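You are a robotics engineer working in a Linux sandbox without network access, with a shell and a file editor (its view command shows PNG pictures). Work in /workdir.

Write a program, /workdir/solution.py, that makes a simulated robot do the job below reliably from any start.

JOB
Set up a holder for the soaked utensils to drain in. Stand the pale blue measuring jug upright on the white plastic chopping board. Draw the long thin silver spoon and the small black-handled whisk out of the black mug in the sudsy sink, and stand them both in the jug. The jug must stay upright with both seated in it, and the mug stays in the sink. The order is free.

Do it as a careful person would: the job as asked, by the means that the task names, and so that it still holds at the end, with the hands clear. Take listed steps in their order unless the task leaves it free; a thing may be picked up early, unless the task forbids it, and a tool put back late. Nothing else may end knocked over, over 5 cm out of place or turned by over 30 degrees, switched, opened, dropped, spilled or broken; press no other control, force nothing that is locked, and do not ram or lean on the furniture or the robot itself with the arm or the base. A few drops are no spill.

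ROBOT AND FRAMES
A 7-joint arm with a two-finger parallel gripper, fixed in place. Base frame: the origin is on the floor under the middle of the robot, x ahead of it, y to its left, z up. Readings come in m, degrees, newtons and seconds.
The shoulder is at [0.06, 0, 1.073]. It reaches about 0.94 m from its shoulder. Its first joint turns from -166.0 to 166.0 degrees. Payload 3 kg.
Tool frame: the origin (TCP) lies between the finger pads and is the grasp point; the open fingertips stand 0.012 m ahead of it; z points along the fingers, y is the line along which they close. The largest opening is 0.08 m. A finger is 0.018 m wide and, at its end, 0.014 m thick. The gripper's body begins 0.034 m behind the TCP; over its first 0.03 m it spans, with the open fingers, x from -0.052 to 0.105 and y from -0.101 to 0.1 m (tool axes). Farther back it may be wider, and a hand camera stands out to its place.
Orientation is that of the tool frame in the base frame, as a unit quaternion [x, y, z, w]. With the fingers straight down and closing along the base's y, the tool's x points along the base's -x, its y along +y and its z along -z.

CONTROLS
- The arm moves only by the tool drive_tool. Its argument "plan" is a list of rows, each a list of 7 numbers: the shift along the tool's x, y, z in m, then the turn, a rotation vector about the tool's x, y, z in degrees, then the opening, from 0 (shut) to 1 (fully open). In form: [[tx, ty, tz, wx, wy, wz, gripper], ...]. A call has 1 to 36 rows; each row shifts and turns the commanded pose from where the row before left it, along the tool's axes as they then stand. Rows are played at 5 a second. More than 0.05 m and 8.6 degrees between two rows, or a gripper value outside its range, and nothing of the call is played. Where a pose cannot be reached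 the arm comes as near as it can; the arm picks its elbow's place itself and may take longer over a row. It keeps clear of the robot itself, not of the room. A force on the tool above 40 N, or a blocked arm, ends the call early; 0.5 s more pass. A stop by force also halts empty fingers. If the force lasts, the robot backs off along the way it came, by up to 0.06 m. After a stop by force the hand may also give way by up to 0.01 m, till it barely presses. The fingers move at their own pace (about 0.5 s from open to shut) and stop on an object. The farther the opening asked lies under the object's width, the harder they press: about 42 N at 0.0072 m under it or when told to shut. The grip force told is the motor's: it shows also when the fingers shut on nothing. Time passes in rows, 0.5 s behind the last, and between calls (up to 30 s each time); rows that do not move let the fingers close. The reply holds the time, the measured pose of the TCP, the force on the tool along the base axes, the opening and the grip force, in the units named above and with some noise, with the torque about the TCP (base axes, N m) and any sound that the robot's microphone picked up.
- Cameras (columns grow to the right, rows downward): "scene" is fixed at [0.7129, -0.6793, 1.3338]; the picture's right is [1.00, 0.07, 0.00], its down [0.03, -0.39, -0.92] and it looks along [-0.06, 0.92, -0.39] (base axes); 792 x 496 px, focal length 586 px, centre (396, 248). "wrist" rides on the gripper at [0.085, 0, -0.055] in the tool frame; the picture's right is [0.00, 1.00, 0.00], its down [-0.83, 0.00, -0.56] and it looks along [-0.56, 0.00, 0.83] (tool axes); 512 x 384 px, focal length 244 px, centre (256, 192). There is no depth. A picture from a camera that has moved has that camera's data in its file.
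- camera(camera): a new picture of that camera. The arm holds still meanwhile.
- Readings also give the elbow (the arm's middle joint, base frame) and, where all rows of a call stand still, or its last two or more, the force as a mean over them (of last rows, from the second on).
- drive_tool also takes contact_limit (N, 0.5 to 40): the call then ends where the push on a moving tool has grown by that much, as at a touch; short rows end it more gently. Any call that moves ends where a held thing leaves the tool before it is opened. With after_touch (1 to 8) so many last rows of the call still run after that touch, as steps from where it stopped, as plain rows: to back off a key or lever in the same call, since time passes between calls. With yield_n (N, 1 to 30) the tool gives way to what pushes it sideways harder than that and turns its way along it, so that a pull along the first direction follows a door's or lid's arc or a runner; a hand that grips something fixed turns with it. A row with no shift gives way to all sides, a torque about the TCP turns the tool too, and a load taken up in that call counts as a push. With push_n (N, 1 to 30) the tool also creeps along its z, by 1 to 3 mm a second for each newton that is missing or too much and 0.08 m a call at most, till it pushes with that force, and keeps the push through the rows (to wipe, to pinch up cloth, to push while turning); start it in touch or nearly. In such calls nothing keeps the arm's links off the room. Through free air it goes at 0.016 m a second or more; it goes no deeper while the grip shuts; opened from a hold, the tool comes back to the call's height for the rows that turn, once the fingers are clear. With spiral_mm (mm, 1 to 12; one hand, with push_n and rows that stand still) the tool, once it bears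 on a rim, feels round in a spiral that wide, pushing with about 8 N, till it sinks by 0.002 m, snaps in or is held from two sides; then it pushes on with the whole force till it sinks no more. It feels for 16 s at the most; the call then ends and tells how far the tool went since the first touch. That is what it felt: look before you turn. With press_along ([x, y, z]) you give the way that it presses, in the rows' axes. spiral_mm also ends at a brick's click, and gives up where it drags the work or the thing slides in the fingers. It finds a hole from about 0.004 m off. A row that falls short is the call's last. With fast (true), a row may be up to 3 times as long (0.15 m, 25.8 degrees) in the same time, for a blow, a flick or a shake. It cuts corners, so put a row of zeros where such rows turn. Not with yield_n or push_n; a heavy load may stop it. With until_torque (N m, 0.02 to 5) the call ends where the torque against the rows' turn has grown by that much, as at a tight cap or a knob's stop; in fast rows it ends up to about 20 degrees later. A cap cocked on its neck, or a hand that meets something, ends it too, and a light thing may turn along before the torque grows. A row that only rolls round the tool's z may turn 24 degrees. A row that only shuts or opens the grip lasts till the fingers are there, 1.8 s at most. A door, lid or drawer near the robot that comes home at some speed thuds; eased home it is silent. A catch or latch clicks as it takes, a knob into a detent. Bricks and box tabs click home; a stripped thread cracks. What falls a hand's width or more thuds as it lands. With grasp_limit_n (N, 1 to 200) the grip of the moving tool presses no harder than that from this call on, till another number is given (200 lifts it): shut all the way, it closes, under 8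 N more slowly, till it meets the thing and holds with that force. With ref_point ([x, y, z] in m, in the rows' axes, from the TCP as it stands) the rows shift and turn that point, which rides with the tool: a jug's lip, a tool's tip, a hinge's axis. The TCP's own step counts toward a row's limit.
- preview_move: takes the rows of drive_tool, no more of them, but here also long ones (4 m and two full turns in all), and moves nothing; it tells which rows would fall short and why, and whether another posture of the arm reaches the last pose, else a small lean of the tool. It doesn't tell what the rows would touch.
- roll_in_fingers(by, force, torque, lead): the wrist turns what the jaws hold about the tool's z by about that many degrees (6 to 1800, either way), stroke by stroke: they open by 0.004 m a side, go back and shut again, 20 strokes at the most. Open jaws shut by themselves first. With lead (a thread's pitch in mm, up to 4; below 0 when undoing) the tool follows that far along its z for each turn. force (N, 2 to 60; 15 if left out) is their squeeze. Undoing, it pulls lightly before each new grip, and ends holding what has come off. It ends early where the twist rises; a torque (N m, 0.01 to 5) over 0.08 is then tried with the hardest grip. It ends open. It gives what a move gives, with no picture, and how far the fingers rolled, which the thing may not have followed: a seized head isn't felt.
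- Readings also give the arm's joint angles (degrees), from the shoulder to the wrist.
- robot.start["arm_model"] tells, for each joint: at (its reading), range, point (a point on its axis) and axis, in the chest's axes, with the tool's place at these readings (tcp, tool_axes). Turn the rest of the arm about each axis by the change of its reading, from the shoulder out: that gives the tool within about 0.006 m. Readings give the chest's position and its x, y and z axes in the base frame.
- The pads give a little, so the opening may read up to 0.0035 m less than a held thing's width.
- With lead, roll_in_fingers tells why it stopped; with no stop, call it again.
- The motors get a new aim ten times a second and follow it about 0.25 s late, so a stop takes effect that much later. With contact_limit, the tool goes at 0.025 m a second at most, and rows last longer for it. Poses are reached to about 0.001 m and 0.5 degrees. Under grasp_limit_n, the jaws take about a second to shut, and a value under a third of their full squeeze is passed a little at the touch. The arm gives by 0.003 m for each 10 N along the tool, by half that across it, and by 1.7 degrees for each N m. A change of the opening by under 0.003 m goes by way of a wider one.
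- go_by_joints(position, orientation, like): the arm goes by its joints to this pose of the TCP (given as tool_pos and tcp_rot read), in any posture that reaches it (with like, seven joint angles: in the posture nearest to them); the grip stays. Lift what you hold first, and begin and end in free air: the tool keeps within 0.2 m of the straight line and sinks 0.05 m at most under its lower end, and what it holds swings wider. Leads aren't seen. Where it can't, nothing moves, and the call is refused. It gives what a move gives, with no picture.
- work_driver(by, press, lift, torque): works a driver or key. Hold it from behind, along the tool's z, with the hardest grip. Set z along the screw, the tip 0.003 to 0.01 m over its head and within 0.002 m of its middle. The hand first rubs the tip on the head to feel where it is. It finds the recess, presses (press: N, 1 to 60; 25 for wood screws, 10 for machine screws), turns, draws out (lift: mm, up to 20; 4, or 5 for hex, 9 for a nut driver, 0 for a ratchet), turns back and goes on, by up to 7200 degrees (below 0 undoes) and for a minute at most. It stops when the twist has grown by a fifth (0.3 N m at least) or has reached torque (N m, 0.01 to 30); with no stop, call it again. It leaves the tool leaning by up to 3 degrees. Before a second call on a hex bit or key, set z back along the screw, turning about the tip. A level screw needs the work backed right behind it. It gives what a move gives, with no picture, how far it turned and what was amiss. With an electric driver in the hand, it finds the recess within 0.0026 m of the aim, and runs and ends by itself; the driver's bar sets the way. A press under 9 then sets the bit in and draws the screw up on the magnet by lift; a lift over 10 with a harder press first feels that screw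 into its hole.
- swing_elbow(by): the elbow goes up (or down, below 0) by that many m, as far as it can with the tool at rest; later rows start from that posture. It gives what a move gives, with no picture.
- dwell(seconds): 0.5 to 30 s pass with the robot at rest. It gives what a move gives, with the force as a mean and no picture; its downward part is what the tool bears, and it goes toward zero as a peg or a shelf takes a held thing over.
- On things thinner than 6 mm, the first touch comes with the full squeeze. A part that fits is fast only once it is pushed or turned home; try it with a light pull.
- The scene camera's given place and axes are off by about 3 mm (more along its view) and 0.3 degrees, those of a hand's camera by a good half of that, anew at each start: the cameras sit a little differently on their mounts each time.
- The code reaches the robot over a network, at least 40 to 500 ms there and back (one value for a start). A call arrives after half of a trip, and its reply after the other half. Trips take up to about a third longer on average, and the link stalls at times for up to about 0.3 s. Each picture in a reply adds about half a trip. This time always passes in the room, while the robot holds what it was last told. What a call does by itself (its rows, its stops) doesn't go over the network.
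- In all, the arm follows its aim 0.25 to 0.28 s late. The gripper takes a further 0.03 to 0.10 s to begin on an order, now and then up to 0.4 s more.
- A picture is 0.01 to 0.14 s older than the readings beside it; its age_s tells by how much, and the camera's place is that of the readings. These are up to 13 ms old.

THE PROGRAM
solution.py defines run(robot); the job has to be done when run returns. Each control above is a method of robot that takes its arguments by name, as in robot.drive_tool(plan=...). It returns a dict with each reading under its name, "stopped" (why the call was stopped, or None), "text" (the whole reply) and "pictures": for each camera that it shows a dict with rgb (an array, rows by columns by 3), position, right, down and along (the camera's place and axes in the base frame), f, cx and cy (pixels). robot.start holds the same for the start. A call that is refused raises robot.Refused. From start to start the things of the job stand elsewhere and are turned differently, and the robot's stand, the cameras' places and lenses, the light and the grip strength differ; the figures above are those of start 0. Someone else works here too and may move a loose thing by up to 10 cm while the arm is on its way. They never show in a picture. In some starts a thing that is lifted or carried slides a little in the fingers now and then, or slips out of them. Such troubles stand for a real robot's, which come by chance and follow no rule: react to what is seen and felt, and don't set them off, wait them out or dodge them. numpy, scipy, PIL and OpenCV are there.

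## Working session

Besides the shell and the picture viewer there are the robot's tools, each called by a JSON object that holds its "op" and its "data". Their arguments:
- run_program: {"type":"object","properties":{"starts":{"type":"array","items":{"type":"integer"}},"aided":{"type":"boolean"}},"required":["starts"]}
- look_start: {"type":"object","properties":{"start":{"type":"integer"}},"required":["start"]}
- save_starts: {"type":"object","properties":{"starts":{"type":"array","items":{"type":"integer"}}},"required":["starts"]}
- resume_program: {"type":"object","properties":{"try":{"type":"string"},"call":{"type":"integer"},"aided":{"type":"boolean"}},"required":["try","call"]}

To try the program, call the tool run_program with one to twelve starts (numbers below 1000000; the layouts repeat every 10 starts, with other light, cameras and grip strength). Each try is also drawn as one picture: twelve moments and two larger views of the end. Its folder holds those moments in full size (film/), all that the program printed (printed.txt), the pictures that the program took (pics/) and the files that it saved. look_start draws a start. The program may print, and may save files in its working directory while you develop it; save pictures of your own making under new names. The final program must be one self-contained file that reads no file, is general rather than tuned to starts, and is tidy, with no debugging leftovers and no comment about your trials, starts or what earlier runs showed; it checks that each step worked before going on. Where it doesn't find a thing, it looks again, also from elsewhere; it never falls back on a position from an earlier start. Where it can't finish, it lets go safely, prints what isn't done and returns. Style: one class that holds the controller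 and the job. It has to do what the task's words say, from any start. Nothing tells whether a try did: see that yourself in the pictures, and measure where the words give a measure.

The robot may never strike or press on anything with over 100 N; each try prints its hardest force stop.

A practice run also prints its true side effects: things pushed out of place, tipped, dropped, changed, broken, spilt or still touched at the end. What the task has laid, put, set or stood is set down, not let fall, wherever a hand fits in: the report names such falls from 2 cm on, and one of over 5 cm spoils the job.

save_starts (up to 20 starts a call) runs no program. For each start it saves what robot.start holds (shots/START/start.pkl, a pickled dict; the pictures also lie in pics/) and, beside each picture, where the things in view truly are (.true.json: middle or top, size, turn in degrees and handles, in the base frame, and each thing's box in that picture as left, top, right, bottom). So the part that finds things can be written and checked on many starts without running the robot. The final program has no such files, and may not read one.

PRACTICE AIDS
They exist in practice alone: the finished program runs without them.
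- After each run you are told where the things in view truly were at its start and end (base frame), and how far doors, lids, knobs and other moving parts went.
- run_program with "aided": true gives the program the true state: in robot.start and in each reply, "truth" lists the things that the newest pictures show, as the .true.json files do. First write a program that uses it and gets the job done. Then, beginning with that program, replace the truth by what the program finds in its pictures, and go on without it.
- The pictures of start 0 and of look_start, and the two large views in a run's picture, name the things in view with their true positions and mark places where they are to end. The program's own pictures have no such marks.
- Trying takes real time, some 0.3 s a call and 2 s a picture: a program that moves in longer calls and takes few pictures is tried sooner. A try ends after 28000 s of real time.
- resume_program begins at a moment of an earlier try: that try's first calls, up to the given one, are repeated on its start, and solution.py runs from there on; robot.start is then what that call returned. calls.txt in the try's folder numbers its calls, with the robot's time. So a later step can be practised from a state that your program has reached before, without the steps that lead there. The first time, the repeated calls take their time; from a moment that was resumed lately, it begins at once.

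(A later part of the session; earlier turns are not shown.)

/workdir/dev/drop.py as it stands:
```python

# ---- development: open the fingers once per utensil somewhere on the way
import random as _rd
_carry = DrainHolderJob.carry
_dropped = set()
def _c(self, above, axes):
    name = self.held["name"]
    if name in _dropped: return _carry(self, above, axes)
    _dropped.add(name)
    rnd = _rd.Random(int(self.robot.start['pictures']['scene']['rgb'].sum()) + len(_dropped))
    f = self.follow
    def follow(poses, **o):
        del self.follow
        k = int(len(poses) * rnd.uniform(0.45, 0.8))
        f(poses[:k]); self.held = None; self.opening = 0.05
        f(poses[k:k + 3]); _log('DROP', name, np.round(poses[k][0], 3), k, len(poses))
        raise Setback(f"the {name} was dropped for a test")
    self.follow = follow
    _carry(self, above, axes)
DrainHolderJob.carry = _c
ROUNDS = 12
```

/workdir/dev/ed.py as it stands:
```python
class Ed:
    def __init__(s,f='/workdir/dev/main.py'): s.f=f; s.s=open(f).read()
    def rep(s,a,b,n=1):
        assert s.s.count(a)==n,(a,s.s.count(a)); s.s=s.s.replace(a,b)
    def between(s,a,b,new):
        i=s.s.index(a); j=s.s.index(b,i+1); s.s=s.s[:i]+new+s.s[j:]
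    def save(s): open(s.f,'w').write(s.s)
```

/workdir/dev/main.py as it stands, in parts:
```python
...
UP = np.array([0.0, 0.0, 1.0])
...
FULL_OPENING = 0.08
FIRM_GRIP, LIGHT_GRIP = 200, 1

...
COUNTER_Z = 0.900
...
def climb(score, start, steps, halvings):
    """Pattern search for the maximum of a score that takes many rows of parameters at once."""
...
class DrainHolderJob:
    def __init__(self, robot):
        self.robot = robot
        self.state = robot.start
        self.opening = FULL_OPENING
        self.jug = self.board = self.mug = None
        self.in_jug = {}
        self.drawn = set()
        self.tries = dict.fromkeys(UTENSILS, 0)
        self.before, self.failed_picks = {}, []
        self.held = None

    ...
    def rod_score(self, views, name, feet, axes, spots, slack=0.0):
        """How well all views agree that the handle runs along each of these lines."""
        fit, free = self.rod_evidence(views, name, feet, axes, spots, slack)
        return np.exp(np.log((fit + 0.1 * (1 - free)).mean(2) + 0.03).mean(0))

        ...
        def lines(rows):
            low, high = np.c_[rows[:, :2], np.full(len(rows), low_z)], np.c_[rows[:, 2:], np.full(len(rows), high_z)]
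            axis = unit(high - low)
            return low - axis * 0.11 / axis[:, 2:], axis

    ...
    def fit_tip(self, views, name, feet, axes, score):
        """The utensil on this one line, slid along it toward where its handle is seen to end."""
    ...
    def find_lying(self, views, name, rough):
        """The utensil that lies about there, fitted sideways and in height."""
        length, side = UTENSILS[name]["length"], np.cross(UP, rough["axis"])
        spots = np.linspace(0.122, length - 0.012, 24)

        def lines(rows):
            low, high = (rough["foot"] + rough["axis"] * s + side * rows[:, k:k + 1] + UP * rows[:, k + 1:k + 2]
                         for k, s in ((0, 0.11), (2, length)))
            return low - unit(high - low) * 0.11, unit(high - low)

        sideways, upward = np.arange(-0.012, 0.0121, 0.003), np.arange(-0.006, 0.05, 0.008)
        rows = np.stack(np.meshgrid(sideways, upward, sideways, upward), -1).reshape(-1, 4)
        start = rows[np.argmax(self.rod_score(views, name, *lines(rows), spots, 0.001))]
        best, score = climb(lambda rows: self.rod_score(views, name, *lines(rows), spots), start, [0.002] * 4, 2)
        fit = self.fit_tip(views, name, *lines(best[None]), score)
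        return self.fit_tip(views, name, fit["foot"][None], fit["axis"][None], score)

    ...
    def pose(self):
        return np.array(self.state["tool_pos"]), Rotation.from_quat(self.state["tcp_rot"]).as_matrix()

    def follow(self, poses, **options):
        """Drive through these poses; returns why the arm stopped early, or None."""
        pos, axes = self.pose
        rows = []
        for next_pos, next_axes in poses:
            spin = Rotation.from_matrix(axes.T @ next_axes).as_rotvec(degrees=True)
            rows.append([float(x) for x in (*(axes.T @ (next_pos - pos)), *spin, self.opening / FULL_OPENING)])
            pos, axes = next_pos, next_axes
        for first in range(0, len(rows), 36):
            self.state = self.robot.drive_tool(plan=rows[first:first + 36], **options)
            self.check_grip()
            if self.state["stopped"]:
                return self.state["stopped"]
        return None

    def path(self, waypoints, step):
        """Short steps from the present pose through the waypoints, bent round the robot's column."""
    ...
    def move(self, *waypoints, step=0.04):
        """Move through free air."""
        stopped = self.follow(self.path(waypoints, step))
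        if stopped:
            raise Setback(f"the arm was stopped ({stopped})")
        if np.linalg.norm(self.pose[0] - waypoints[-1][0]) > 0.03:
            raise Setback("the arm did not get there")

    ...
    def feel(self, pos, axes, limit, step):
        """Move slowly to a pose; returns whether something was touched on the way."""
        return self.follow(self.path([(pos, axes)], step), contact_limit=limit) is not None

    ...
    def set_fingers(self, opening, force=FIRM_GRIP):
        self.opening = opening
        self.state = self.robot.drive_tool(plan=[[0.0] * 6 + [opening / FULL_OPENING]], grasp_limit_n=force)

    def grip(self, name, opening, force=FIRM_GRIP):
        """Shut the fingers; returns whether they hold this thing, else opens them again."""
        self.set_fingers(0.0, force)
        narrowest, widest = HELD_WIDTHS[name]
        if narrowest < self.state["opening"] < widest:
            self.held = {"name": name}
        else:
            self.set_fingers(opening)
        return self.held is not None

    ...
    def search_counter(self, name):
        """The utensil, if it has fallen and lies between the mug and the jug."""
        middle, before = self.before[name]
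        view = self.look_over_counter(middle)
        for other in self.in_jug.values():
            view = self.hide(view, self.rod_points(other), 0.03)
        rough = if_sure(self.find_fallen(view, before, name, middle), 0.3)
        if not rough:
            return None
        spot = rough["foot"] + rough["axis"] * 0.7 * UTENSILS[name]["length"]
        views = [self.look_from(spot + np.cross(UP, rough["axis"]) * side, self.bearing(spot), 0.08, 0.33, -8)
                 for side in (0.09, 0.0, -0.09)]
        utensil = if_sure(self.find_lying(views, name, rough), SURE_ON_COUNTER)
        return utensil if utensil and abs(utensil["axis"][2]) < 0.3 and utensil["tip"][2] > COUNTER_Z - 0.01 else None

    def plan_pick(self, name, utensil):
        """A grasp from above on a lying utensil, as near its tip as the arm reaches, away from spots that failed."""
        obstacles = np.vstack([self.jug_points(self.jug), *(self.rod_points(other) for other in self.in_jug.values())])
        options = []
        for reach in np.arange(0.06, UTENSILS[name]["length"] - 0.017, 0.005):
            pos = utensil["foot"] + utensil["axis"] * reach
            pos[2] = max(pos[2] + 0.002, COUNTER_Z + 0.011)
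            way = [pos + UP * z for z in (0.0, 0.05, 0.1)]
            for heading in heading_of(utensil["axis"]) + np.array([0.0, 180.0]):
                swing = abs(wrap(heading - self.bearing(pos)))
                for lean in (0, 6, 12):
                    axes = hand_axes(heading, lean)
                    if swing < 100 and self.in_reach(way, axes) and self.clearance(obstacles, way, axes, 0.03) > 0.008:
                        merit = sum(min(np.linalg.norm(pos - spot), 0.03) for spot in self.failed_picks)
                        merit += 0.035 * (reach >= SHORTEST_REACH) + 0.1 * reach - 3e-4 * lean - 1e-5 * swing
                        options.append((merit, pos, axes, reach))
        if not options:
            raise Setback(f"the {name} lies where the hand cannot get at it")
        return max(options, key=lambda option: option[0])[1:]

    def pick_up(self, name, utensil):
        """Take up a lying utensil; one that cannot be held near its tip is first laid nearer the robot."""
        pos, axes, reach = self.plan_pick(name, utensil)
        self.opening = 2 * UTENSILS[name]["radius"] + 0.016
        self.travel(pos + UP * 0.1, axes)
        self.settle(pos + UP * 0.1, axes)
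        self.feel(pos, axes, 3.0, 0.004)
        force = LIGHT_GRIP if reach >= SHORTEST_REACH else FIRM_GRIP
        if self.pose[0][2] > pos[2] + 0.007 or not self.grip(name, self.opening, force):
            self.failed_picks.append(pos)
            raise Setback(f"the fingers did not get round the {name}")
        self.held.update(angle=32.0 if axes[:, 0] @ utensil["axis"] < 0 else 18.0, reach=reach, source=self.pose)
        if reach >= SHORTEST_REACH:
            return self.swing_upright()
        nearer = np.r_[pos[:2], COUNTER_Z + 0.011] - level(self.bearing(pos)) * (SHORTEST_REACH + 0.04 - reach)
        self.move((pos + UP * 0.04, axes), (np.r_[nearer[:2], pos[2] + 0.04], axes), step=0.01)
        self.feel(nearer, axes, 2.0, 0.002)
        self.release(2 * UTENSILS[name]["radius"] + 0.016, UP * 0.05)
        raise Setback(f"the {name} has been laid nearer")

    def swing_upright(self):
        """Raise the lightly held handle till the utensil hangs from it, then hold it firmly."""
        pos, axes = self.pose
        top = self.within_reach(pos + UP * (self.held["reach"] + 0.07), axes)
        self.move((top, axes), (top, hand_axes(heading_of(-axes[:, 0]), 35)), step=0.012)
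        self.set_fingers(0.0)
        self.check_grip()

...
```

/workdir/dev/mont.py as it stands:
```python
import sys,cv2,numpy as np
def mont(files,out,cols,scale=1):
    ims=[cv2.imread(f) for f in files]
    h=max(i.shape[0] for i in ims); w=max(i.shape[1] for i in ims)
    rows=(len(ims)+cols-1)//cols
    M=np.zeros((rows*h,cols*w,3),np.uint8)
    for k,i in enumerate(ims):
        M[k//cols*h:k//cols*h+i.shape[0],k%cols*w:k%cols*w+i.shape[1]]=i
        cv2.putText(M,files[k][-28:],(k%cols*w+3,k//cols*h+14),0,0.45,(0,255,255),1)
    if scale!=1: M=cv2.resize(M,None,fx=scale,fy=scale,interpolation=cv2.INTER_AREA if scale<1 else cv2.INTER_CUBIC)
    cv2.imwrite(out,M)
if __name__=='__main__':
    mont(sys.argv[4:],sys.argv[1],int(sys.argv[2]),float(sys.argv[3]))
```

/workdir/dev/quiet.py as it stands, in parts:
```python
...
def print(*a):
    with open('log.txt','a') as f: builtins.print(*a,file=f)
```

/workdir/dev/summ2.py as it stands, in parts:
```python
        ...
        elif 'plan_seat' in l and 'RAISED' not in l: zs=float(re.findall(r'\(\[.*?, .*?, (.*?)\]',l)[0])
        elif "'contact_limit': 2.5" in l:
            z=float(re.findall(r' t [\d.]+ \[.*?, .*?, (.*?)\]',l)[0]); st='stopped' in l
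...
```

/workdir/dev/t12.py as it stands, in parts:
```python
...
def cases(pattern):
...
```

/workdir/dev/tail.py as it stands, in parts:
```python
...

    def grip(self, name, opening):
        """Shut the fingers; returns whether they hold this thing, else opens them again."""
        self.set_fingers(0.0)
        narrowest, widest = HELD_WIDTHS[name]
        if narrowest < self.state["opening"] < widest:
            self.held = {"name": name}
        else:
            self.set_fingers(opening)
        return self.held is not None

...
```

```bash
cd /workdir/dev && python3 summ2.py 015; grep -h -B3 -A3 "grasp_limit_n': 1}" ../runs/015_start2[147]/log.txt | grep -v "plan_pick\|find_" | sed -e 's/ T \[[^]]*\]//; s/ q \[[^]]*\]//; s/drive_tool/d/; s/grasp_limit_n/gl/; s/contact_limit/cl/' | cut -c1-150 | head -70
```

```text
015_start20
<thud, thud> 
  DROP whisk ff0.45 fl0.74 z 1.014 0.940 !whisk is not to be seen') <thud, thud> 
  DROP spoon ff0.71 fl0.62 z 0.988 0.909 !spoon is not to be seen') ff0.47 fl0.45 z 0.969 0.951 reach 0.185 !fingers did not get round the whis ff0.48 fl0.12 z 0.955 0.966 !whisk is not to be seen') ff0.72 fl0.58 z 0.967 0.914 reach 0.23 !fingers did not get round the spoo ff0.65 fl0.68 z 0.980 0.909 reach 0.195 !fingers did not get round the spoo ff0.77 fl0.82 z 0.916 0.960 reach 0.23 !spoon has slipped out of the finge ff0.77 fl0.81 z 0.923 0.963 reach 0.23 m32 dz=3c 
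015_start21
<thud, thud> 
  DROP whisk ff0.87 fl0.87 z 0.914 0.909 reach 0.185 <thud> !whisk has slipped out of the finge ff0.54 fl0.90 z 0.928 0.903 reach 0.105 !whisk has slipped out of the finge <thud> <thud, thud> 
  DROP spoon ff0.96 fl1.01 z 0.926 0.904 reach 0.23 m32.75 dz=8c ff0.76 fl0.90 z 0.932 0.895 reach 0.185 m32 dz=7c 
015_start22
<thud, thud> 
  DROP whisk ff0.35 fl0.14 z 0.960 0.972 !whisk is not to be seen') <thud, thud> 
  DROP spoon ff0.68 fl0.80 z 0.903 0.892 reach 0.105 !spoon has been laid nearer') ff0.64 fl0.71 z 0.893 0.915 reach 0.22 !spoon has slipped out of the finge ff0.64 fl0.07 z 0.880 0.947 !whisk is not to be seen') ff0.71 fl0.81 z 0.879 0.905 reach 0.215 !fingers did not get round the spoo ff0.68 fl0.84 z 0.913 0.897 reach 0.17 !fingers did not get round the spoo ff0.67 fl0.82 z 0.917 0.897 reach 0.195 !fingers did not get round the spoo ff0.70 fl0.23 z 0.942 0.948 !whisk is not to be seen') ff0.73 fl0.81 z 0.882 0.903 reach 0.16 !fingers did not get round the spoo 
015_start24
<thud> 
  DROP whisk ff0.69 fl0.76 z 0.959 0.901 reach 0.185 !fingers did not get round the whis ff0.64 fl0.76 z 0.961 0.902 reach 0.16 !fingers did not get round the whis <thud, thud> 
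  DROP spoon ff0.56 fl0.62 z 0.919 0.886 !spoon is not to be seen') ff0.61 fl0.75 z 0.930 0.909 reach 0.16 !whisk has slipped out of the finge ff0.63 fl0.73 z 0.918 0.916 reach 0.16 !fingers did not get round the whis ff0.67 fl0.77 z 0.931 0.908 reach 0.185 !fingers did not get round the whis ff0.50 fl0.66 z 0.916 0.892 reach 0.16 !fingers did not get round the spoo ff0.72 fl0.65 z 0.911 0.892 reach 0.11 !fingers did not get round the spoo ff0.67 fl0.78 z 0.932 0.908 reach 0.12 !fingers did not get round the whis 
015_start25
<thud, thud> 
  DROP whisk ff0.28 !whisk is not to be seen') <thud, thud> 
  DROP spoon ff0.90 fl0.80 z 0.927 0.887 !spoon is not to be seen') ff0.41 fl0.32 z 0.972 0.925 !whisk is not to be seen') ff0.92 fl0.83 z 0.923 0.887 !fingers did not get round the spoo ff0.84 fl0.84 z 0.913 0.893 reach 0.225 m26.5 m18.96 m18.96 dz=1c ff0.36 fl0.34 z 0.990 0.916 !whisk is not to be seen') 
015_start27
<thud, thud> 
  DROP whisk ff0.68 fl0.76 z 0.883 0.921 reach 0.185 !whisk has slipped out of the finge ff0.32 fl0.23 z 0.923 0.883 !whisk is not to be seen') <thud, thud> 
  DROP spoon ff0.35 fl0.73 z 0.954 0.894 reach 0.13 !fingers did not get round the spoo ff0.38 fl0.77 z 0.942 0.889 !spoon is not to be seen') ff0.50 fl0.70 z 1.063 0.918 !whisk is not to be seen') ff0.38 fl0.73 z 0.938 0.896 reach 0.085 !fingers did not get round the spoo ff0.31 fl0.81 z 0.956 0.875 !spoon is not to be seen') 
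90 swing_elbow 0  t 154.6 [0.7767, 0.2051, 1.0116] F [1.3, -0.7, 0.2] o 0.0318 0.1  
91 d 1  t 156.3 [0.7785, 0.2079, 1.0113] F [-0.9, 0.3, -0.1] o 0.0318 0.0  
92 d 25 {'cl': 3.0} t 162.4 [0.7792, 0.2089, 0.9122] F [-0.7, 1.1, 0.1] o 0.0318 0.1 stopped in row 25: the force on the tool changed by as much as wa
93 d 1 {'gl': 1} t 164.3 [0.7793, 0.2089, 0.9123] F [0.4, 0.4, 0.2] o 0.0149 16.8  
  grip whisk -> True [0.0s]
94 d 27  t 168.8 [0.7611, 0.2043, 1.116] F [-0.9, 0.0, 0.5] o 0.0002 19.4 stopped in row 19: the held thing left the tool; the commanded pose is now t
  pick_up RAISED Setback('the whisk has slipped out of the fingers')
--
203 d 6  t 352.6 [0.7777, 0.2721, 1.0128] F [0.2, 0.3, 0.8] o 0.0224 0.1  
204 d 1  t 353.5 [0.7762, 0.2726, 1.0105] F [0.0, -0.3, 0.5] o 0.0224 0.1  
205 d 25 {'cl': 3.0} t 359.5 [0.7759, 0.272, 0.9124] F [0.1, 0.0, 0.2] o 0.0224 0.0 stopped in row 25: the force on the tool changed by as much as was
206 d 1 {'gl': 1} t 361.2 [0.7758, 0.2722, 0.9124] F [-0.2, 0.6, 0.4] o 0.0103 0.4  
  grip spoon -> True [0.0s]
207 d 31  t 368.2 [0.7144, 0.2491, 1.2125] F [-0.1, 0.2, -0.8] o 0.0103 1.1  
208 d 1 {'gl': 200} t 369.6 [0.7144, 0.2495, 1.2123] F [-0.9, -0.5, -0.4] o 0.0092 43.0  
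--
246 d 5  t 436.2 [0.5763, 0.1329, 1.0113] F [0.2, -0.5, 0.5] o 0.0323 0.0  
247 swing_elbow 0  t 437.2 [0.5759, 0.1326, 1.0103] F [0.0, -0.2, 0.0] o 0.0323 0.0  
248 d 25 {'cl': 3.0} t 443.2 [0.5759, 0.1307, 0.9124] F [-0.7, -0.3, 1.3] o 0.0323 0.1 stopped in row 25: the force on the tool changed by as much as 
249 d 1 {'gl': 1} t 445.3 [0.5762, 0.1307, 0.9125] F [0.1, 1.0, 0.5] o 0.0151 3.3  
  grip whisk -> True [0.0s]
250 d 27  t 451.4 [0.576, 0.1334, 1.1679] F [0.1, 0.1, -0.5] o 0.0152 3.1  
251 d 1 {'gl': 200} t 452.9 [0.576, 0.1334, 1.1678] F [0.3, -0.1, -0.1] o 0.0142 38.8  
--
117 d 7  t 222.5 [0.6333, 0.5144, 1.0173] F [1.1, -0.9, 0.5] o 0.0319 0.1  
118 d 1  t 223.7 [0.6319, 0.5168, 1.017] F [1.2, 0.3, -0.1] o 0.0319 0.1  
119 d 25 {'cl': 3.0} t 229.9 [0.6322, 0.5173, 0.9201] F [0.0, -0.2, 1.8] o 0.0319 0.1 stopped in row 25: the force on the tool changed by as much as w
120 d 1 {'gl': 1} t 235.8 [0.6318, 0.5174, 0.9199] F [-0.1, 1.3, 1.4] o 0.0226 0.8  
121 d 1 {'gl': 200} t 237.1 [0.632, 0.5168, 0.9201] F [-0.6, -0.2, 1.7] o 0.0316 0.0  
  grip whisk -> False [0.0s]
  pick_up RAISED Setback('the fingers did not get round the whisk')
--
235 d 8  t 450.0 [0.6254, 0.5176, 1.0166] F [0.4, -0.8, 0.1] o 0.0316 0.0  
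236 d 1  t 451.8 [0.627, 0.5159, 1.0158] F [-0.1, 0.2, 0.3] o 0.0316 0.2  
237 d 25 {'cl': 3.0} t 458.0 [0.6274, 0.5154, 0.92] F [-0.6, 0.0, 2.0] o 0.0315 0.1 stopped in row 25: the force on the tool changed by as much as was
238 d 1 {'gl': 1} t 463.9 [0.6277, 0.5155, 0.9202] F [-0.5, 1.2, 0.9] o 0.0174 1.0  
  grip whisk -> True [0.0s]
239 d 25  t 469.8 [0.5997, 0.4906, 1.1496] F [0.0, 0.2, 0.2] o 0.0 15.8  
  pick_up RAISED Setback('the whisk has slipped out of the fingers')
--
269 d 8  t 523.6 [0.622, 0.5144, 1.0194] F [0.3, -1.6, 0.7] o 0.0489 0.1  
270 d 1  t 524.8 [0.6211, 0.5159, 1.0173] F [0.5, 0.7, 0.1] o 0.031 0.0  
271 d 25 {'cl': 3.0} t 531.0 [0.6232, 0.5162, 0.9203] F [-0.2, -0.3, 1.8] o 0.0317 0.1 stopped in row 25: the force on the tool changed by as much as 
272 d 1 {'gl': 1} t 536.9 [0.6227, 0.5161, 0.9201] F [0.3, 0.1, 1.6] o 0.0236 1.1  
273 d 1 {'gl': 200} t 538.2 [0.6225, 0.5155, 0.9202] F [-1.1, -0.4, 1.8] o 0.0322 0.0  
  grip whisk -> False [0.0s]
  pick_up RAISED Setback('the fingers did not get round the whisk')
--
303 d 8  t 592.9 [0.6519, 0.5141, 1.0137] F [-0.7, 0.1, 0.2] o 0.0324 0.0  
304 d 1  t 594.0 [0.6511, 0.5123, 1.0115] F [-0.3, 0.9, -0.8] o 0.0324 0.1  
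305 d 25 {'cl': 3.0} t 600.1 [0.6513, 0.5132, 0.9189] F [0.0, 1.3, 2.4] o 0.0324 0.0 stopped in row 25: the force on the tool changed by as much as wa
306 d 1 {'gl': 1} t 606.0 [0.6508, 0.5135, 0.9189] F [0.1, 1.4, 1.4] o 0.0211 0.4  
307 d 1 {'gl': 200} t 607.3 [0.651, 0.5127, 0.9192] F [-0.7, 0.4, 2.0] o 0.0323 0.1  
  grip whisk -> False [0.0s]
  pick_up RAISED Setback('the fingers did not get round the whisk')
--
102 d 1  t 176.6 [0.4888, -0.5406, 1.0187] F [1.1, 1.0, -1.0] o 0.0323 0.0  
103 d 1  t 177.5 [0.4888, -0.5402, 1.0199] F [0.0, 0.6, 0.2] o 0.0323 0.2  
104 d 25 {'cl': 3.0} t 183.3 [0.4904, -0.5402, 0.9202] F [0.1, 0.2, 0.3] o 0.0323 0.0  
105 d 1 {'gl': 1} t 185.5 [0.4904, -0.54, 0.9207] F [-0.4, 1.0, -0.3] o 0.015 1.8  
  grip whisk -> True [0.0s]
106 d 27  t 188.9 [0.4891, -0.5398, 1.0571] F [-0.2, 0.6, 0.8] o 0.0052 0.2 stopped in row 14: the held thing left the tool; the commanded pose is now
  pick_up RAISED Setback('the whisk has slipped out of the fingers')
```

```bash
cd /workdir && grep -H -B4 "held thing left" runs/00[89]*/log.txt runs/011*/log.txt runs/01[0345]*/log.txt | grep -v "015_\|camera" | sed -e 's/ T \[[^]]*\]//; s/ q \[[^]]*\]//; s/drive_tool/d/; s/runs.//; s/log.txt//' | cut -c1-200; for d in runs/009_start19; do grep -c . $d/log.txt; done; python3 dev/mont.py /tmp/m.png 3 1.0 $(for s in 20 22 24 25 27; do python3 - <<E
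import sys; sys.path.insert(0,'/workdir/dev')
from t12 import *
c=cases('015_start$s'); print(c[-1][3][0])
E
done)
```

```text
009_start15/-26 d 8 {'contact_limit': 4.0} t 38.9 [0.458, 0.5331, 1.0288] F [-0.5, -0.5, 0.3] o 0.0402 0.0  
009_start15/-27 d 1  t 40.1 [0.458, 0.533, 1.029] F [-0.4, -1.4, 0.2] o 0.004 30.0  
009_start15/-  grip jug -> True [0.0s]
009_start15/-28 d 4  t 41.7 [0.4577, 0.5337, 1.0602] F [-0.4, 0.5, -1.0] o 0.004 29.7  
009_start15/:29 d 16  t 43.9 [0.474, 0.4581, 1.0593] F [1.9, -0.9, 0.2] o 0.0 23.5 stopped in row 8: the held thing left the tool; the commanded pose is now the measured one 
--
009_start19/-52 d 24 {'contact_limit': 8.0} t 95.0 [0.687, 0.4648, 1.0163] F [0.3, -0.1, 0.4] o 0.0148 31.6  
009_start19/-53 d 4  t 96.6 [0.6674, 0.4504, 1.1131] F [0.0, -0.5, -0.9] o 0.0148 32.2  
009_start19/-  draw whisk -> None [2.2s]
009_start19/:55 d 20  t 101.7 [0.215, 0.4431, 1.336] F [-0.8, -1.1, 1.3] o 0.0 23.1 stopped in row 19: the held thing left the tool; the commanded pose is now the measured one ['heard: thud, thud']
--
--
--
310
```

View /tmp/m.png

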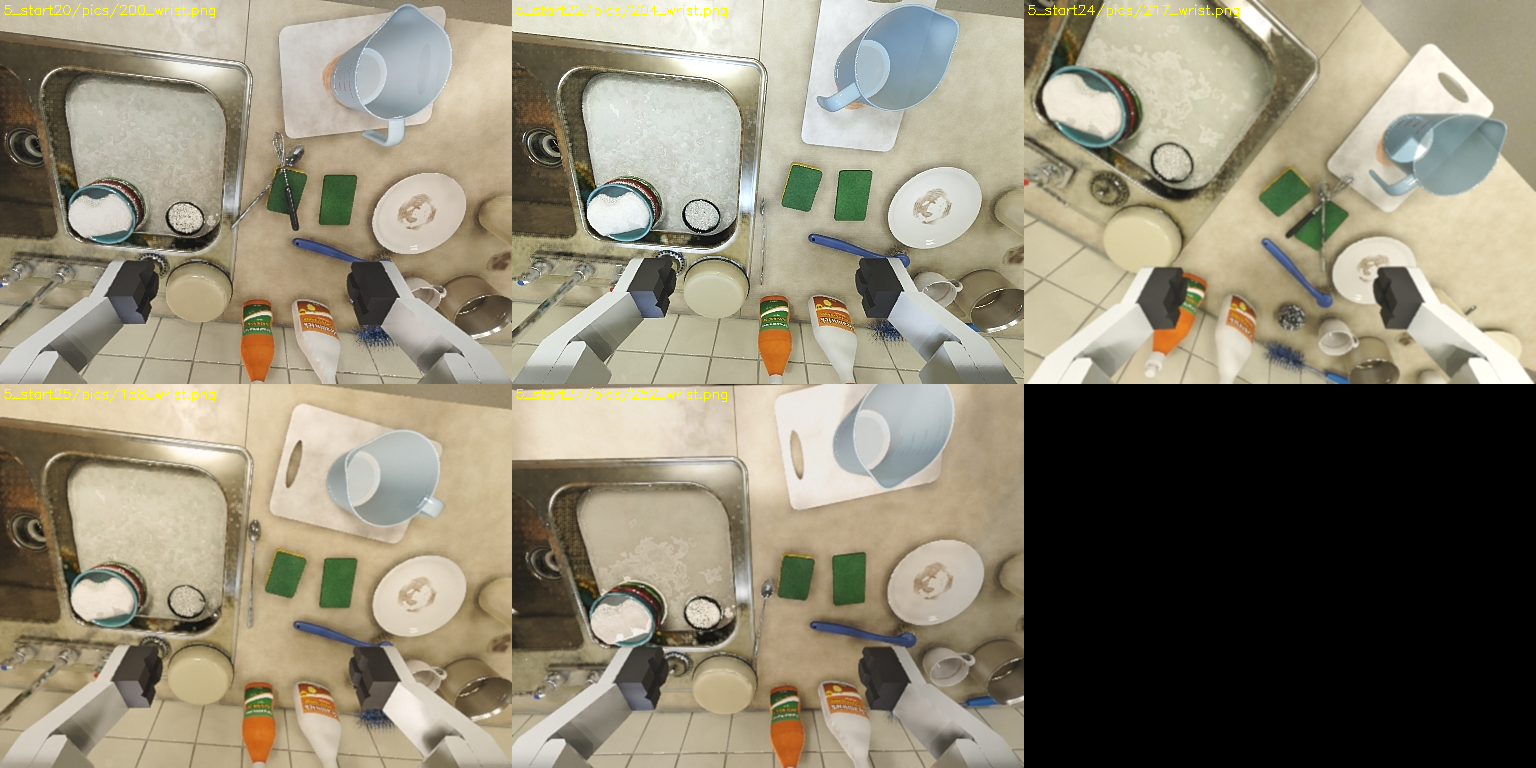

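```bash
cd /workdir/dev && grep -h -A7 "plan_pick spoon" ../runs/015_start2[257]/log.txt | grep "plan_pick\|limit" | sed -e 's/ T \[[^]]*\]//; s/ q \[[^]]*\]//; s/drive_tool/d/; s/grasp_limit_n/gl/; s/contact_limit/cl/' | cut -c1-120; python3 - <<'E'
from ed import Ed
e=Ed()
e.between('''        sideways, upward = np.arange''','''        fit = self.fit_tip(views, name, *lines''','''        def flat_score(rows, slack=0.0):
            return self.rod_score(views, name, *lines(rows), spots, slack) - 60.0 * (rows[:, 1] - rows[:, 3]) ** 2

        sideways, upward = np.arange(-0.012, 0.0121, 0.003), np.arange(-0.006, 0.05, 0.008)
        rows = np.stack(np.meshgrid(sideways, upward, sideways, upward), -1).reshape(-1, 4)
        best, score = climb(flat_score, rows[np.argmax(flat_score(rows, 0.001))], [0.002] * 4, 2)
''')
e.rep('''        return utensil if utensil and abs(utensil["axis"][2]) < 0.3 and utensil["tip"][2] > COUNTER_Z - 0.01 else None''','''        return utensil if utensil and utensil["tip"][2] > COUNTER_Z - 0.02 else None''')
e.rep('''UTENSILS[name]["length"] - 0.017, 0.005''','''UTENSILS[name]["length"] - 0.027, 0.005''')
e.between('''        self.feel(pos, axes, 3.0, 0.004)''','''            self.failed_picks''','''        if self.feel(pos, axes, 3.0, 0.004):
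            self.move((self.pose[0] + UP * 0.0005, axes))
        if self.pose[0][2] > pos[2] + 0.014 or not self.grip(name, self.opening):
''')
e.rep('''        pos, axes = self.pose
        top = self.within''','''        self.set_fingers(0.0, LIGHT_GRIP)
        pos, axes = self.pose
        top = self.within''')
e.rep('''    def grip(self, name, opening, force=FIRM_GRIP):''','''    def grip(self, name, opening):''')
e.rep('''        self.set_fingers(0.0, force)
        narrowest''','''        self.set_fingers(0.0)
        narrowest''')
e.rep("FIRM_GRIP, LIGHT_GRIP = 200, 1","FIRM_GRIP, LIGHT_GRIP = 200, 4")
e.save()
t=Ed('drop.py')
t.rep("    if name in _dropped: return","    if name != _which(self) or name in _dropped: return")
t.rep("def _c(","_which = lambda s: ('whisk', 'spoon')[int(s.robot.start['pictures']['scene']['rgb'].sum()) % 2]\ndef _c(")
t.rep("rnd.uniform(0.45, 0.8)","rnd.uniform(0.55, 0.9)")
t.rep("ROUNDS = 12","ROUNDS = 10")
t.save()
E
cat main.py trace.py drop.py > ../solution.py
```

```text
  plan_pick spoon -> ([0.8777, 0.07, 0.911] z[0.21, 0.0, -0.98]y[-0.02, 1.0, 0.0] 0.105) [0.1s]
179 d 25 {'cl': 3.0} t 358.2 [0.878, 0.0706, 0.914] F [0.7, -0.2, 0.4] o 0.022 0.0 stopped in row 25: the force on the t
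180 d 1 {'gl': 200} t 359.6 [0.878, 0.0705, 0.9144] F [0.4, 0.4, 0.8] o 0.0021 42.2  
182 d 20 {'cl': 2.0} t 368.5 [0.7843, 0.0618, 0.9144] F [0.1, 0.1, 0.9] o 0.002 41.4 stopped in row 20: the force on the
  plan_pick spoon -> ([0.8807, 0.0542, 0.9143] z[0.21, 0.0, -0.98]y[-0.01, 1.0, 0.0] 0.22) [0.1s]
220 d 25 {'cl': 3.0} t 446.6 [0.8803, 0.0545, 0.9177] F [-1.2, -0.1, 0.3] o 0.0223 0.0 stopped in row 25: the force on t
221 d 1 {'gl': 1} t 452.6 [0.8803, 0.0543, 0.9194] F [0.8, -0.4, 2.9] o 0.005 0.9  
  plan_pick spoon -> ([0.879, 0.0448, 0.911] z[0.21, 0.01, -0.98]y[-0.05, 1.0, 0.0] 0.215) [0.1s]
304 d 26 {'cl': 3.0} t 624.5 [0.8809, 0.0442, 0.9203] F [0.9, 0.1, 0.2] o 0.0223 0.0 stopped in row 26: the force on the
  plan_pick spoon -> ([0.8359, 0.0444, 0.911] z[0.0, 0.0, -1.0]y[-0.01, 1.0, 0.0] 0.17) [0.1s]
338 d 25 {'cl': 3.0} t 696.0 [0.8368, 0.0402, 0.9212] F [0.0, 0.1, 0.3] o 0.0216 0.1 stopped in row 25: the force on the
  plan_pick spoon -> ([0.8603, 0.0447, 0.911] z[0.1, 0.0, -0.99]y[-0.01, 1.0, 0.0] 0.195) [0.1s]
371 d 26 {'cl': 3.0} t 767.3 [0.863, 0.0442, 0.9205] F [0.0, -0.5, 0.6] o 0.022 0.3 stopped in row 25: the force on the 
  plan_pick spoon -> ([0.826, 0.0424, 0.911] z[0.0, 0.0, -1.0]y[-0.04, 1.0, 0.0] 0.16) [0.1s]
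451 d 26 {'cl': 3.0} t 924.9 [0.824, 0.0448, 0.921] F [0.0, 0.5, 0.6] o 0.0218 0.0 stopped in row 25: the force on the t
  plan_pick spoon -> ([0.8563, 0.0719, 0.911] z[0.1, 0.01, -0.99]y[-0.06, 1.0, 0.0] 0.225) [0.1s]
310 d 25 {'cl': 3.0} t 558.8 [0.8568, 0.072, 0.913] F [0.0, 1.0, 0.1] o 0.0218 0.0 stopped in row 25: the force on the t
311 d 1 {'gl': 1} t 560.5 [0.857, 0.0717, 0.9131] F [0.1, 0.2, 0.1] o 0.0102 2.1  
313 d 1 {'gl': 200} t 569.2 [0.7863, 0.064, 1.2082] F [-0.6, 0.5, -0.9] o 0.0094 34.4  
  plan_pick spoon -> ([0.6068, -0.6107, 0.9256] z[0.12, -0.17, -0.98]y[0.8, 0.6, 0.0] 0.13) [0.1s]
224 d 25 {'cl': 3.0} t 395.0 [0.6064, -0.6086, 0.9268] F [0.1, 0.4, 0.9] o 0.0218 0.0  
225 d 1 {'gl': 200} t 396.2 [0.6063, -0.6085, 0.9266] F [-0.2, 0.5, 0.8] o 0.0002 22.0  
226 d 1 {'gl': 200} t 397.4 [0.6063, -0.6085, 0.9266] F [0.3, -0.6, -0.4] o 0.022 0.0  
  plan_pick spoon -> ([0.5785, -0.5742, 0.9259] z[0.0, -0.0, -1.0]y[0.8, 0.6, 0.0] 0.085) [0.1s]
356 d 25 {'cl': 3.0} t 614.9 [0.5787, -0.5721, 0.9243] F [0.0, 0.2, -0.4] o 0.0221 0.1  
357 d 1 {'gl': 200} t 616.1 [0.5787, -0.572, 0.9243] F [-0.1, -0.5, -0.1] o 0.0 20.2  
358 d 1 {'gl': 200} t 617.3 [0.5787, -0.572, 0.9243] F [-1.0, 1.0, -0.1] o 0.0222 0.1  
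```

{"op": "run_program", "data": {"starts": [30,31,32,33,34,35,38,39]}}

```text
start 30: the program ran to its end; ended at 338 s after 194 calls; force stops 0; side effects: none; picture: runs/016_start30/film.png
truly, at the start (base frame, m): measuring jug middle [0.519, 0.529, 0.972], turned 37.0 degrees; plastic board middle [0.5, 0.235, 0.905], turned 103.0 degrees; long spoon middle [0.907, -0.096, 0.87], turned -158.0 degrees; small whisk middle [0.863, -0.128, 0.845], turned 84.0 degrees
truly, at the end (base frame, m): measuring jug middle [0.511, 0.241, 0.983], turned 10.0 degrees; plastic board middle [0.5, 0.235, 0.905], turned 103.0 degrees; long spoon middle [0.543, 0.216, 1.039], turned 151.0 degrees; jug top [0.496, 0.238, 0.915], turned 10.0 degrees; small whisk middle [0.479, 0.237, 1.0], turned 12.0 degrees
truly, parts that move: hot tap turns from 0 (shut) to 80 (open) degrees: 0 at the start, 0 to 0 on the way, 0 at the end; tap spout turns from -50 (shut) to 50 (open) degrees: 50 at the start, 50 to 50 on the way, 50 at the end; cold tap turns from 0 (shut) to 80 (open) degrees: 0 at the start, 0 to 0 on the way, 0 at the end; spray bottle trigger turns from 0 (shut) to 20 (open) degrees: -0 at the start, -0 to -0 on the way, -0 at the end
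Looking again, as the jug has been moved.
Looking again, as the whisk was dropped for a test.
Looking again, as the jug seems to have been moved.
Looking again, as the jug seems to have been moved.
Done: the jug stands on the board with the whisk and the spoon in it.

start 31: the program ran to its end; ended at 260 s after 148 calls; force stops 0; side effects: none; picture: runs/016_start31/film.png
truly, at the start (base frame, m): measuring jug middle [0.411, 0.747, 0.972], turned 121.0 degrees; plastic board middle [0.416, 0.314, 0.905], turned 88.0 degrees; long spoon middle [0.857, -0.096, 0.87], turned -158.0 degrees; small whisk middle [0.813, -0.129, 0.845], turned 84.0 degrees; sponge middle [0.68, 0.135, 0.916]; scouring pad middle [0.695, 0.255, 0.905]
truly, at the end (base frame, m): measuring jug middle [0.411, 0.329, 0.983], turned 98.0 degrees; plastic board middle [0.416, 0.314, 0.905], turned 88.0 degrees; long spoon middle [0.381, 0.353, 1.04], turned -53.0 degrees; small whisk middle [0.451, 0.317, 1.016], turned -179.0 degrees
truly, parts that move: top kitchen drawer slides from 0 (shut) to 475 (open) mm: 0 at the start, 0 to 0 on the way, 0 at the end; hot tap turns from 0 (shut) to 80 (open) degrees: 0 at the start, 0 to 0 on the way, 0 at the end; tap spout turns from -50 (shut) to 50 (open) degrees: 50 at the start, 50 to 50 on the way, 50 at the end; cold tap turns from 0 (shut) to 80 (open) degrees: 0 at the start, 0 to 0 on the way, 0 at the end; spray bottle trigger turns from 0 (shut) to 20 (open) degrees: -0 at the start, -0 to -0 on the way, -0 at the end; second kitchen drawer slides from 0 (shut) to 475 (open) mm: 0 at the start, 0 to 0 on the way, 0 at the end
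Looking again, as the spoon was dropped for a test.
Done: the jug stands on the board with the whisk and the spoon in it.

start 32: the program ran to its end; ended at 243 s after 149 calls; force stops 0; side effects: none; picture: runs/016_start32/film.png
truly, at the start (base frame, m): measuring jug middle [0.495, 0.605, 0.972], turned -21.0 degrees; plastic board middle [0.499, 0.216, 0.905], turned 180.0 degrees; long spoon middle [0.907, -0.096, 0.87], turned -158.0 degrees; small whisk middle [0.863, -0.128, 0.845], turned 84.0 degrees; sponge middle [0.73, 0.135, 0.916]
truly, at the end (base frame, m): measuring jug middle [0.507, 0.204, 0.983], turned -50.0 degrees; plastic board middle [0.499, 0.216, 0.905], turned 180.0 degrees; long spoon middle [0.466, 0.255, 1.029], turned -36.0 degrees; small whisk middle [0.51, 0.211, 1.003], turned 162.0 degrees
truly, parts that move: top kitchen drawer slides from 0 (shut) to 475 (open) mm: 0 at the start, 0 to 0 on the way, 0 at the end; second kitchen drawer slides from 0 (shut) to 475 (open) mm: 0 at the start, 0 to 0 on the way, 0 at the end; hot tap turns from 0 (shut) to 80 (open) degrees: 0 at the start, 0 to 0 on the way, 0 at the end; tap spout turns from -50 (shut) to 50 (open) degrees: 50 at the start, 50 to 50 on the way, 50 at the end; cold tap turns from 0 (shut) to 80 (open) degrees: 0 at the start, 0 to 0 on the way, 0 at the end; spray bottle trigger turns from 0 (shut) to 20 (open) degrees: -0 at the start, -0 to -0 on the way, -0 at the end
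Looking again, as the whisk was dropped for a test.
Done: the jug stands on the board with the whisk and the spoon in it.

start 33: the program ran to its end; ended at 177 s after 100 calls; force stops 0; side effects: long spoon was dropped, not set down; picture: runs/016_start33/film.png
truly, at the start (base frame, m): measuring jug middle [0.391, 0.8, 0.972], turned 142.0 degrees; plastic board middle [0.43, 0.44, 0.905], turned -90.0 degrees; long spoon middle [0.807, 0.154, 0.87], turned -158.0 degrees; small whisk middle [0.763, 0.122, 0.845], turned 84.0 degrees; sponge middle [0.63, 0.385, 0.916]; scouring pad middle [0.645, 0.505, 0.905]
truly, at the end (base frame, m): measuring jug middle [0.421, 0.453, 0.983], turned 128.0 degrees; plastic board middle [0.43, 0.44, 0.905], turned -90.0 degrees; long spoon middle [0.44, 0.469, 1.021], turned -85.0 degrees; small whisk middle [0.45, 0.431, 1.001], turned 115.0 degrees; sponge middle [0.63, 0.385, 0.916]
truly, parts that move: top kitchen drawer slides from 0 (shut) to 475 (open) mm: 0 at the start, 0 to 0 on the way, 0 at the end; hot tap turns from 0 (shut) to 80 (open) degrees: 0 at the start, 0 to 0 on the way, 0 at the end; tap spout turns from -50 (shut) to 50 (open) degrees: 50 at the start, 50 to 50 on the way, 50 at the end; cold tap turns from 0 (shut) to 80 (open) degrees: 0 at the start, 0 to 0 on the way, 0 at the end; spray bottle trigger turns from 0 (shut) to 20 (open) degrees: -0 at the start, -0 to -0 on the way, -0 at the end
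Looking again, as the spoon was dropped for a test.
Done: the jug stands on the board with the whisk and the spoon in it.

start 34: the program ran to its end; ended at 323 s after 189 calls; force stops 0; side effects: none; picture: runs/016_start34/film.png
truly, at the start (base frame, m): measuring jug middle [0.341, 0.752, 0.972], turned -2.0 degrees; plastic board middle [0.343, 0.552, 0.905], turned -177.0 degrees; long spoon middle [0.757, 0.204, 0.87], turned -158.0 degrees; small whisk middle [0.713, 0.172, 0.845], turned 84.0 degrees
truly, at the end (base frame, m): measuring jug middle [0.356, 0.553, 0.983], turned -11.0 degrees; plastic board middle [0.343, 0.552, 0.905], turned -177.0 degrees; long spoon middle [0.286, 0.567, 1.037], turned -12.0 degrees; small whisk middle [0.376, 0.57, 1.015], turned -157.0 degrees
truly, parts that move: top kitchen drawer slides from 0 (shut) to 475 (open) mm: 0 at the start, 0 to 0 on the way, 0 at the end; second kitchen drawer slides from 0 (shut) to 475 (open) mm: 0 at the start, 0 to 0 on the way, 0 at the end; hot tap turns from 0 (shut) to 80 (open) degrees: 0 at the start, 0 to 0 on the way, 0 at the end; tap spout turns from -50 (shut) to 50 (open) degrees: 50 at the start, 50 to 50 on the way, 50 at the end; cold tap turns from 0 (shut) to 80 (open) degrees: 0 at the start, 0 to 0 on the way, 0 at the end; spray bottle trigger turns from 0 (shut) to 20 (open) degrees: -0 at the start, -0 to -0 on the way, -0 at the end
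Looking again, as the whisk was dropped for a test.
Looking again, as the whisk has slipped out of the fingers.
Done: the jug stands on the board with the whisk and the spoon in it.

start 35: the program ran to its end; ended at 307 s after 210 calls; force stops 0; side effects: none; picture: runs/016_start35/film.png
truly, at the start (base frame, m): measuring jug middle [0.497, 0.507, 0.972], turned 94.0 degrees; plastic board middle [0.532, 0.231, 0.905], turned -97.0 degrees; long spoon middle [0.907, -0.096, 0.87], turned -158.0 degrees; small whisk middle [0.863, -0.128, 0.845], turned 84.0 degrees; sponge middle [0.73, 0.135, 0.916]; scouring pad middle [0.745, 0.255, 0.905]
truly, at the end (base frame, m): measuring jug middle [0.531, 0.25, 0.983], turned 71.0 degrees; plastic board middle [0.532, 0.231, 0.905], turned -97.0 degrees; long spoon middle [0.907, -0.096, 0.87], turned -158.0 degrees; jug top [0.526, 0.236, 0.915], turned 71.0 degrees; small whisk middle [0.518, 0.221, 1.0], turned 74.0 degrees; scouring pad middle [0.745, 0.255, 0.905]; sponge middle [0.73, 0.134, 0.916]; side plate middle [0.755, 0.435, 0.91], turned -90.0 degrees
truly, parts that move: top kitchen drawer slides from 0 (shut) to 475 (open) mm: 0 at the start, 0 to 0 on the way, 0 at the end; second kitchen drawer slides from 0 (shut) to 475 (open) mm: 0 at the start, 0 to 0 on the way, 0 at the end; hot tap turns from 0 (shut) to 80 (open) degrees: 0 at the start, 0 to 0 on the way, 0 at the end; tap spout turns from -50 (shut) to 50 (open) degrees: 50 at the start, 50 to 50 on the way, 50 at the end; cold tap turns from 0 (shut) to 80 (open) degrees: 0 at the start, 0 to 0 on the way, 0 at the end; spray bottle trigger turns from 0 (shut) to 20 (open) degrees: -0 at the start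, -0 to -0 on the way, -0 at the end
Looking again, as the jug has been moved.
Looking again, as the jug has been moved.
Looking again, as the jug has been moved.
Looking again, as the jug has been moved.
Looking again, as the jug has been moved.
Looking again, as the jug has been moved.
Looking again, as the jug has been moved.
Looking again, as the whisk was dropped for a test.
Not done: the whisk is not standing in the jug; the spoon is not standing in the jug.

start 38: the program ran to its end; ended at 294 s after 158 calls; force stops 0; side effects: none; picture: runs/016_start38/film.png
truly, at the start (base frame, m): measuring jug middle [0.816, 0.079, 0.972], turned 61.0 degrees; plastic board middle [0.581, -0.146, 0.905], turned 38.0 degrees; long spoon middle [0.609, -0.674, 0.87], turned 157.0 degrees; small whisk middle [0.555, -0.666, 0.845], turned 39.0 degrees
truly, at the end (base frame, m): measuring jug middle [0.594, -0.14, 0.983], turned 42.0 degrees; plastic board middle [0.581, -0.146, 0.905], turned 38.0 degrees; long spoon middle [0.555, -0.178, 1.023], turned 26.0 degrees; small whisk middle [0.577, -0.136, 1.003], turned -96.0 degrees
truly, parts that move: top kitchen drawer slides from 0 (shut) to 475 (open) mm: 0 at the start, 0 to 0 on the way, 0 at the end; second kitchen drawer slides from 0 (shut) to 475 (open) mm: 0 at the start, 0 to 0 on the way, 0 at the end; hot tap turns from 0 (shut) to 80 (open) degrees: 0 at the start, 0 to 0 on the way, 0 at the end; tap spout turns from -50 (shut) to 50 (open) degrees: 50 at the start, 50 to 50 on the way, 50 at the end; cold tap turns from 0 (shut) to 80 (open) degrees: 0 at the start, 0 to 0 on the way, 0 at the end; spray bottle trigger turns from 0 (shut) to 20 (open) degrees: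 -0 at the start, -0 to -0 on the way, -0 at the end
Looking again, as the whisk was dropped for a test.
Done: the jug stands on the board with the whisk and the spoon in it.

start 39: the program ran to its end; ended at 8 s after 11 calls; force stops 0; side effects: none; picture: runs/016_start39/film.png
truly, at the start (base frame, m): measuring jug middle [-0.002, 0.745, 0.972], turned 141.0 degrees; plastic board middle [0.174, 0.492, 0.905], turned -50.0 degrees; long spoon middle [0.674, 0.539, 0.87], turned -113.0 degrees; small whisk middle [0.666, 0.484, 0.845], turned 129.0 degrees
truly, at the end (base frame, m): measuring jug middle [-0.002, 0.745, 0.972], turned 141.0 degrees; plastic board middle [0.174, 0.492, 0.905], turned -50.0 degrees; long spoon middle [0.674, 0.539, 0.87], turned -113.0 degrees; small whisk middle [0.666, 0.484, 0.845], turned 129.0 degrees
Looking again, as it found no way there; nothing moved.
Looking again, as the arm did not get there.
Looking again, as it found no way there; nothing moved.
Looking again, as the arm did not get there.
Looking again, as it found no way there; nothing moved.
Looking again, as the arm did not get there.
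Looking again, as it found no way there; nothing moved.
Looking again, as the arm did not get there.
Looking again, as it found no way there; nothing moved.
Looking again, as the arm did not get there.
Not done: the jug is not standing on the board; the whisk is not standing in the jug; the spoon is not standing in the jug.
```

```bash
cd /workdir && head -8 runs/016_start39/log.txt | cut -c1-330; grep -E "find_jug|jug_shift|plan_jug" runs/016_start35/log.txt | cut -c1-110 | head -14; grep -B1 jug_shift runs/016_start30/log.txt | cut -c1-110| tail -8; python3 dev/mont.py /tmp/m.png 3 0.8 runs/016_start39/pics/000_scene.png $(ls runs/016_start35/pics/*wrist.png | sed -n '8,10p') runs/016_start39/film/$(ls runs/016_start39/film | tail -1)
```

```text
1 drive_tool 1  t 1.2 [-0.123, 0.3915, 1.25] F [0.4, 0.1, -0.1] T [0.01, 0.01, -0.03] o 0.0801 0.1 q [19, -64, 50, 111, 48, 112, 70]  
3 drive_tool 36  t 3.6 [-0.0543, 0.4146, 1.2561] F [-0.1, -0.2, -0.1] T [0.0, 0.05, -0.01] o 0.0801 0.1 q [-15, -86, 38, 106, 65, 138, 48]  ["out of reach, approached as far as the arm can: row 3 (row 3: the arm would meet the robot's body; short by 0.02 m and 1.0 degrees)"]
  advance RAISED Setback('the arm did not get there')
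5 drive_tool 34  t 4.8 [-0.0533, 0.4148, 1.2565] F [0.4, -0.6, -0.6] T [-0.01, -0.01, -0.01] o 0.0801 0.1 q [-15, -86, 38, 106, 65, 138, 48]  ["out of reach, approached as far as the arm can: row 1 (row 1: the arm would meet the robot's body; short by 0.029 m and 1.0 degrees)"]
  advance RAISED Setback('the arm did not get there')
7 drive_tool 34  t 6.0 [-0.0534, 0.4148, 1.2565] F [-0.4, 0.3, -0.7] T [-0.01, 0.01, -0.01] o 0.0801 0.1 q [-15, -86, 38, 106, 65, 138, 48]  ["out of reach, approached as far as the arm can: row 1 (row 1: the arm would meet the robot's body; short by 0.031 m and 1.0 degrees)"]
  advance RAISED Setback('the arm did not get there')
9 drive_tool 34  t 7.2 [-0.0534, 0.4148, 1.2565] F [0.1, 0.2, 0.1] T [-0.01, 0.01, 0.01] o 0.0801 0.0 q [-15, -86, 38, 106, 65, 138, 48]  ["out of reach, approached as far as the arm can: row 1 (row 1: the arm would meet the robot's body; short by 0.03 m and 1.0 degrees)"]
  find_jug -> {base=[0.4935, 0.4895, 0.9055] handle=96 score=0.8068} [0.5s]
  find_jug -> {base=[0.495, 0.492, 0.9] handle=96 score=0.7424} [0.3s]
  find_jug -> {base=[0.495, 0.4935, 0.9] handle=96 score=0.8078} [0.1s]
  plan_jug_grasp -> ([0.4516, 0.5304, 1.029] z[0.05, -0.05, -1.0]y[-0.75, 0.66, -0.07]) [0.0s]
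  find_jug -> {base=[0.517, 0.48, 0.9] handle=0 score=0.1487} [0.1s]
  jug_shift -> 0.02506 [0.1s]
  find_jug -> {base=[0.495, 0.492, 0.9] handle=96 score=0.7396} [0.3s]
  find_jug -> {base=[0.495, 0.4935, 0.9] handle=96 score=0.8024} [0.1s]
  plan_jug_grasp -> ([0.4516, 0.5304, 1.029] z[0.05, -0.05, -1.0]y[-0.75, 0.66, -0.07]) [0.0s]
  find_jug -> {base=[0.5295, 0.473, 0.9] handle=164 score=0.15} [0.1s]
  jug_shift -> 0.03939 [0.1s]
  find_jug -> {base=[0.495, 0.4925, 0.9] handle=96 score=0.7397} [0.4s]
  find_jug -> {base=[0.495, 0.4935, 0.9] handle=96 score=0.8001} [0.1s]
  plan_jug_grasp -> ([0.4516, 0.5308, 1.029] z[0.05, -0.05, -1.0]y[-0.75, 0.66, -0.07]) [0.0s]
  find_jug -> {base=[0.532, 0.613, 0.9] handle=36 score=0.4007} [0.1s]
  jug_shift -> 0.001581 [0.1s]
--
  find_jug -> {base=[0.5455, 0.2265, 0.911] handle=120 score=0.2388} [0.1s]
  jug_shift -> 0.05154 [0.1s]
--
  find_jug -> {base=[0.5555, 0.2085, 0.911] handle=108 score=0.1689} [0.6s]
  jug_shift -> 0.06668 [0.6s]
```

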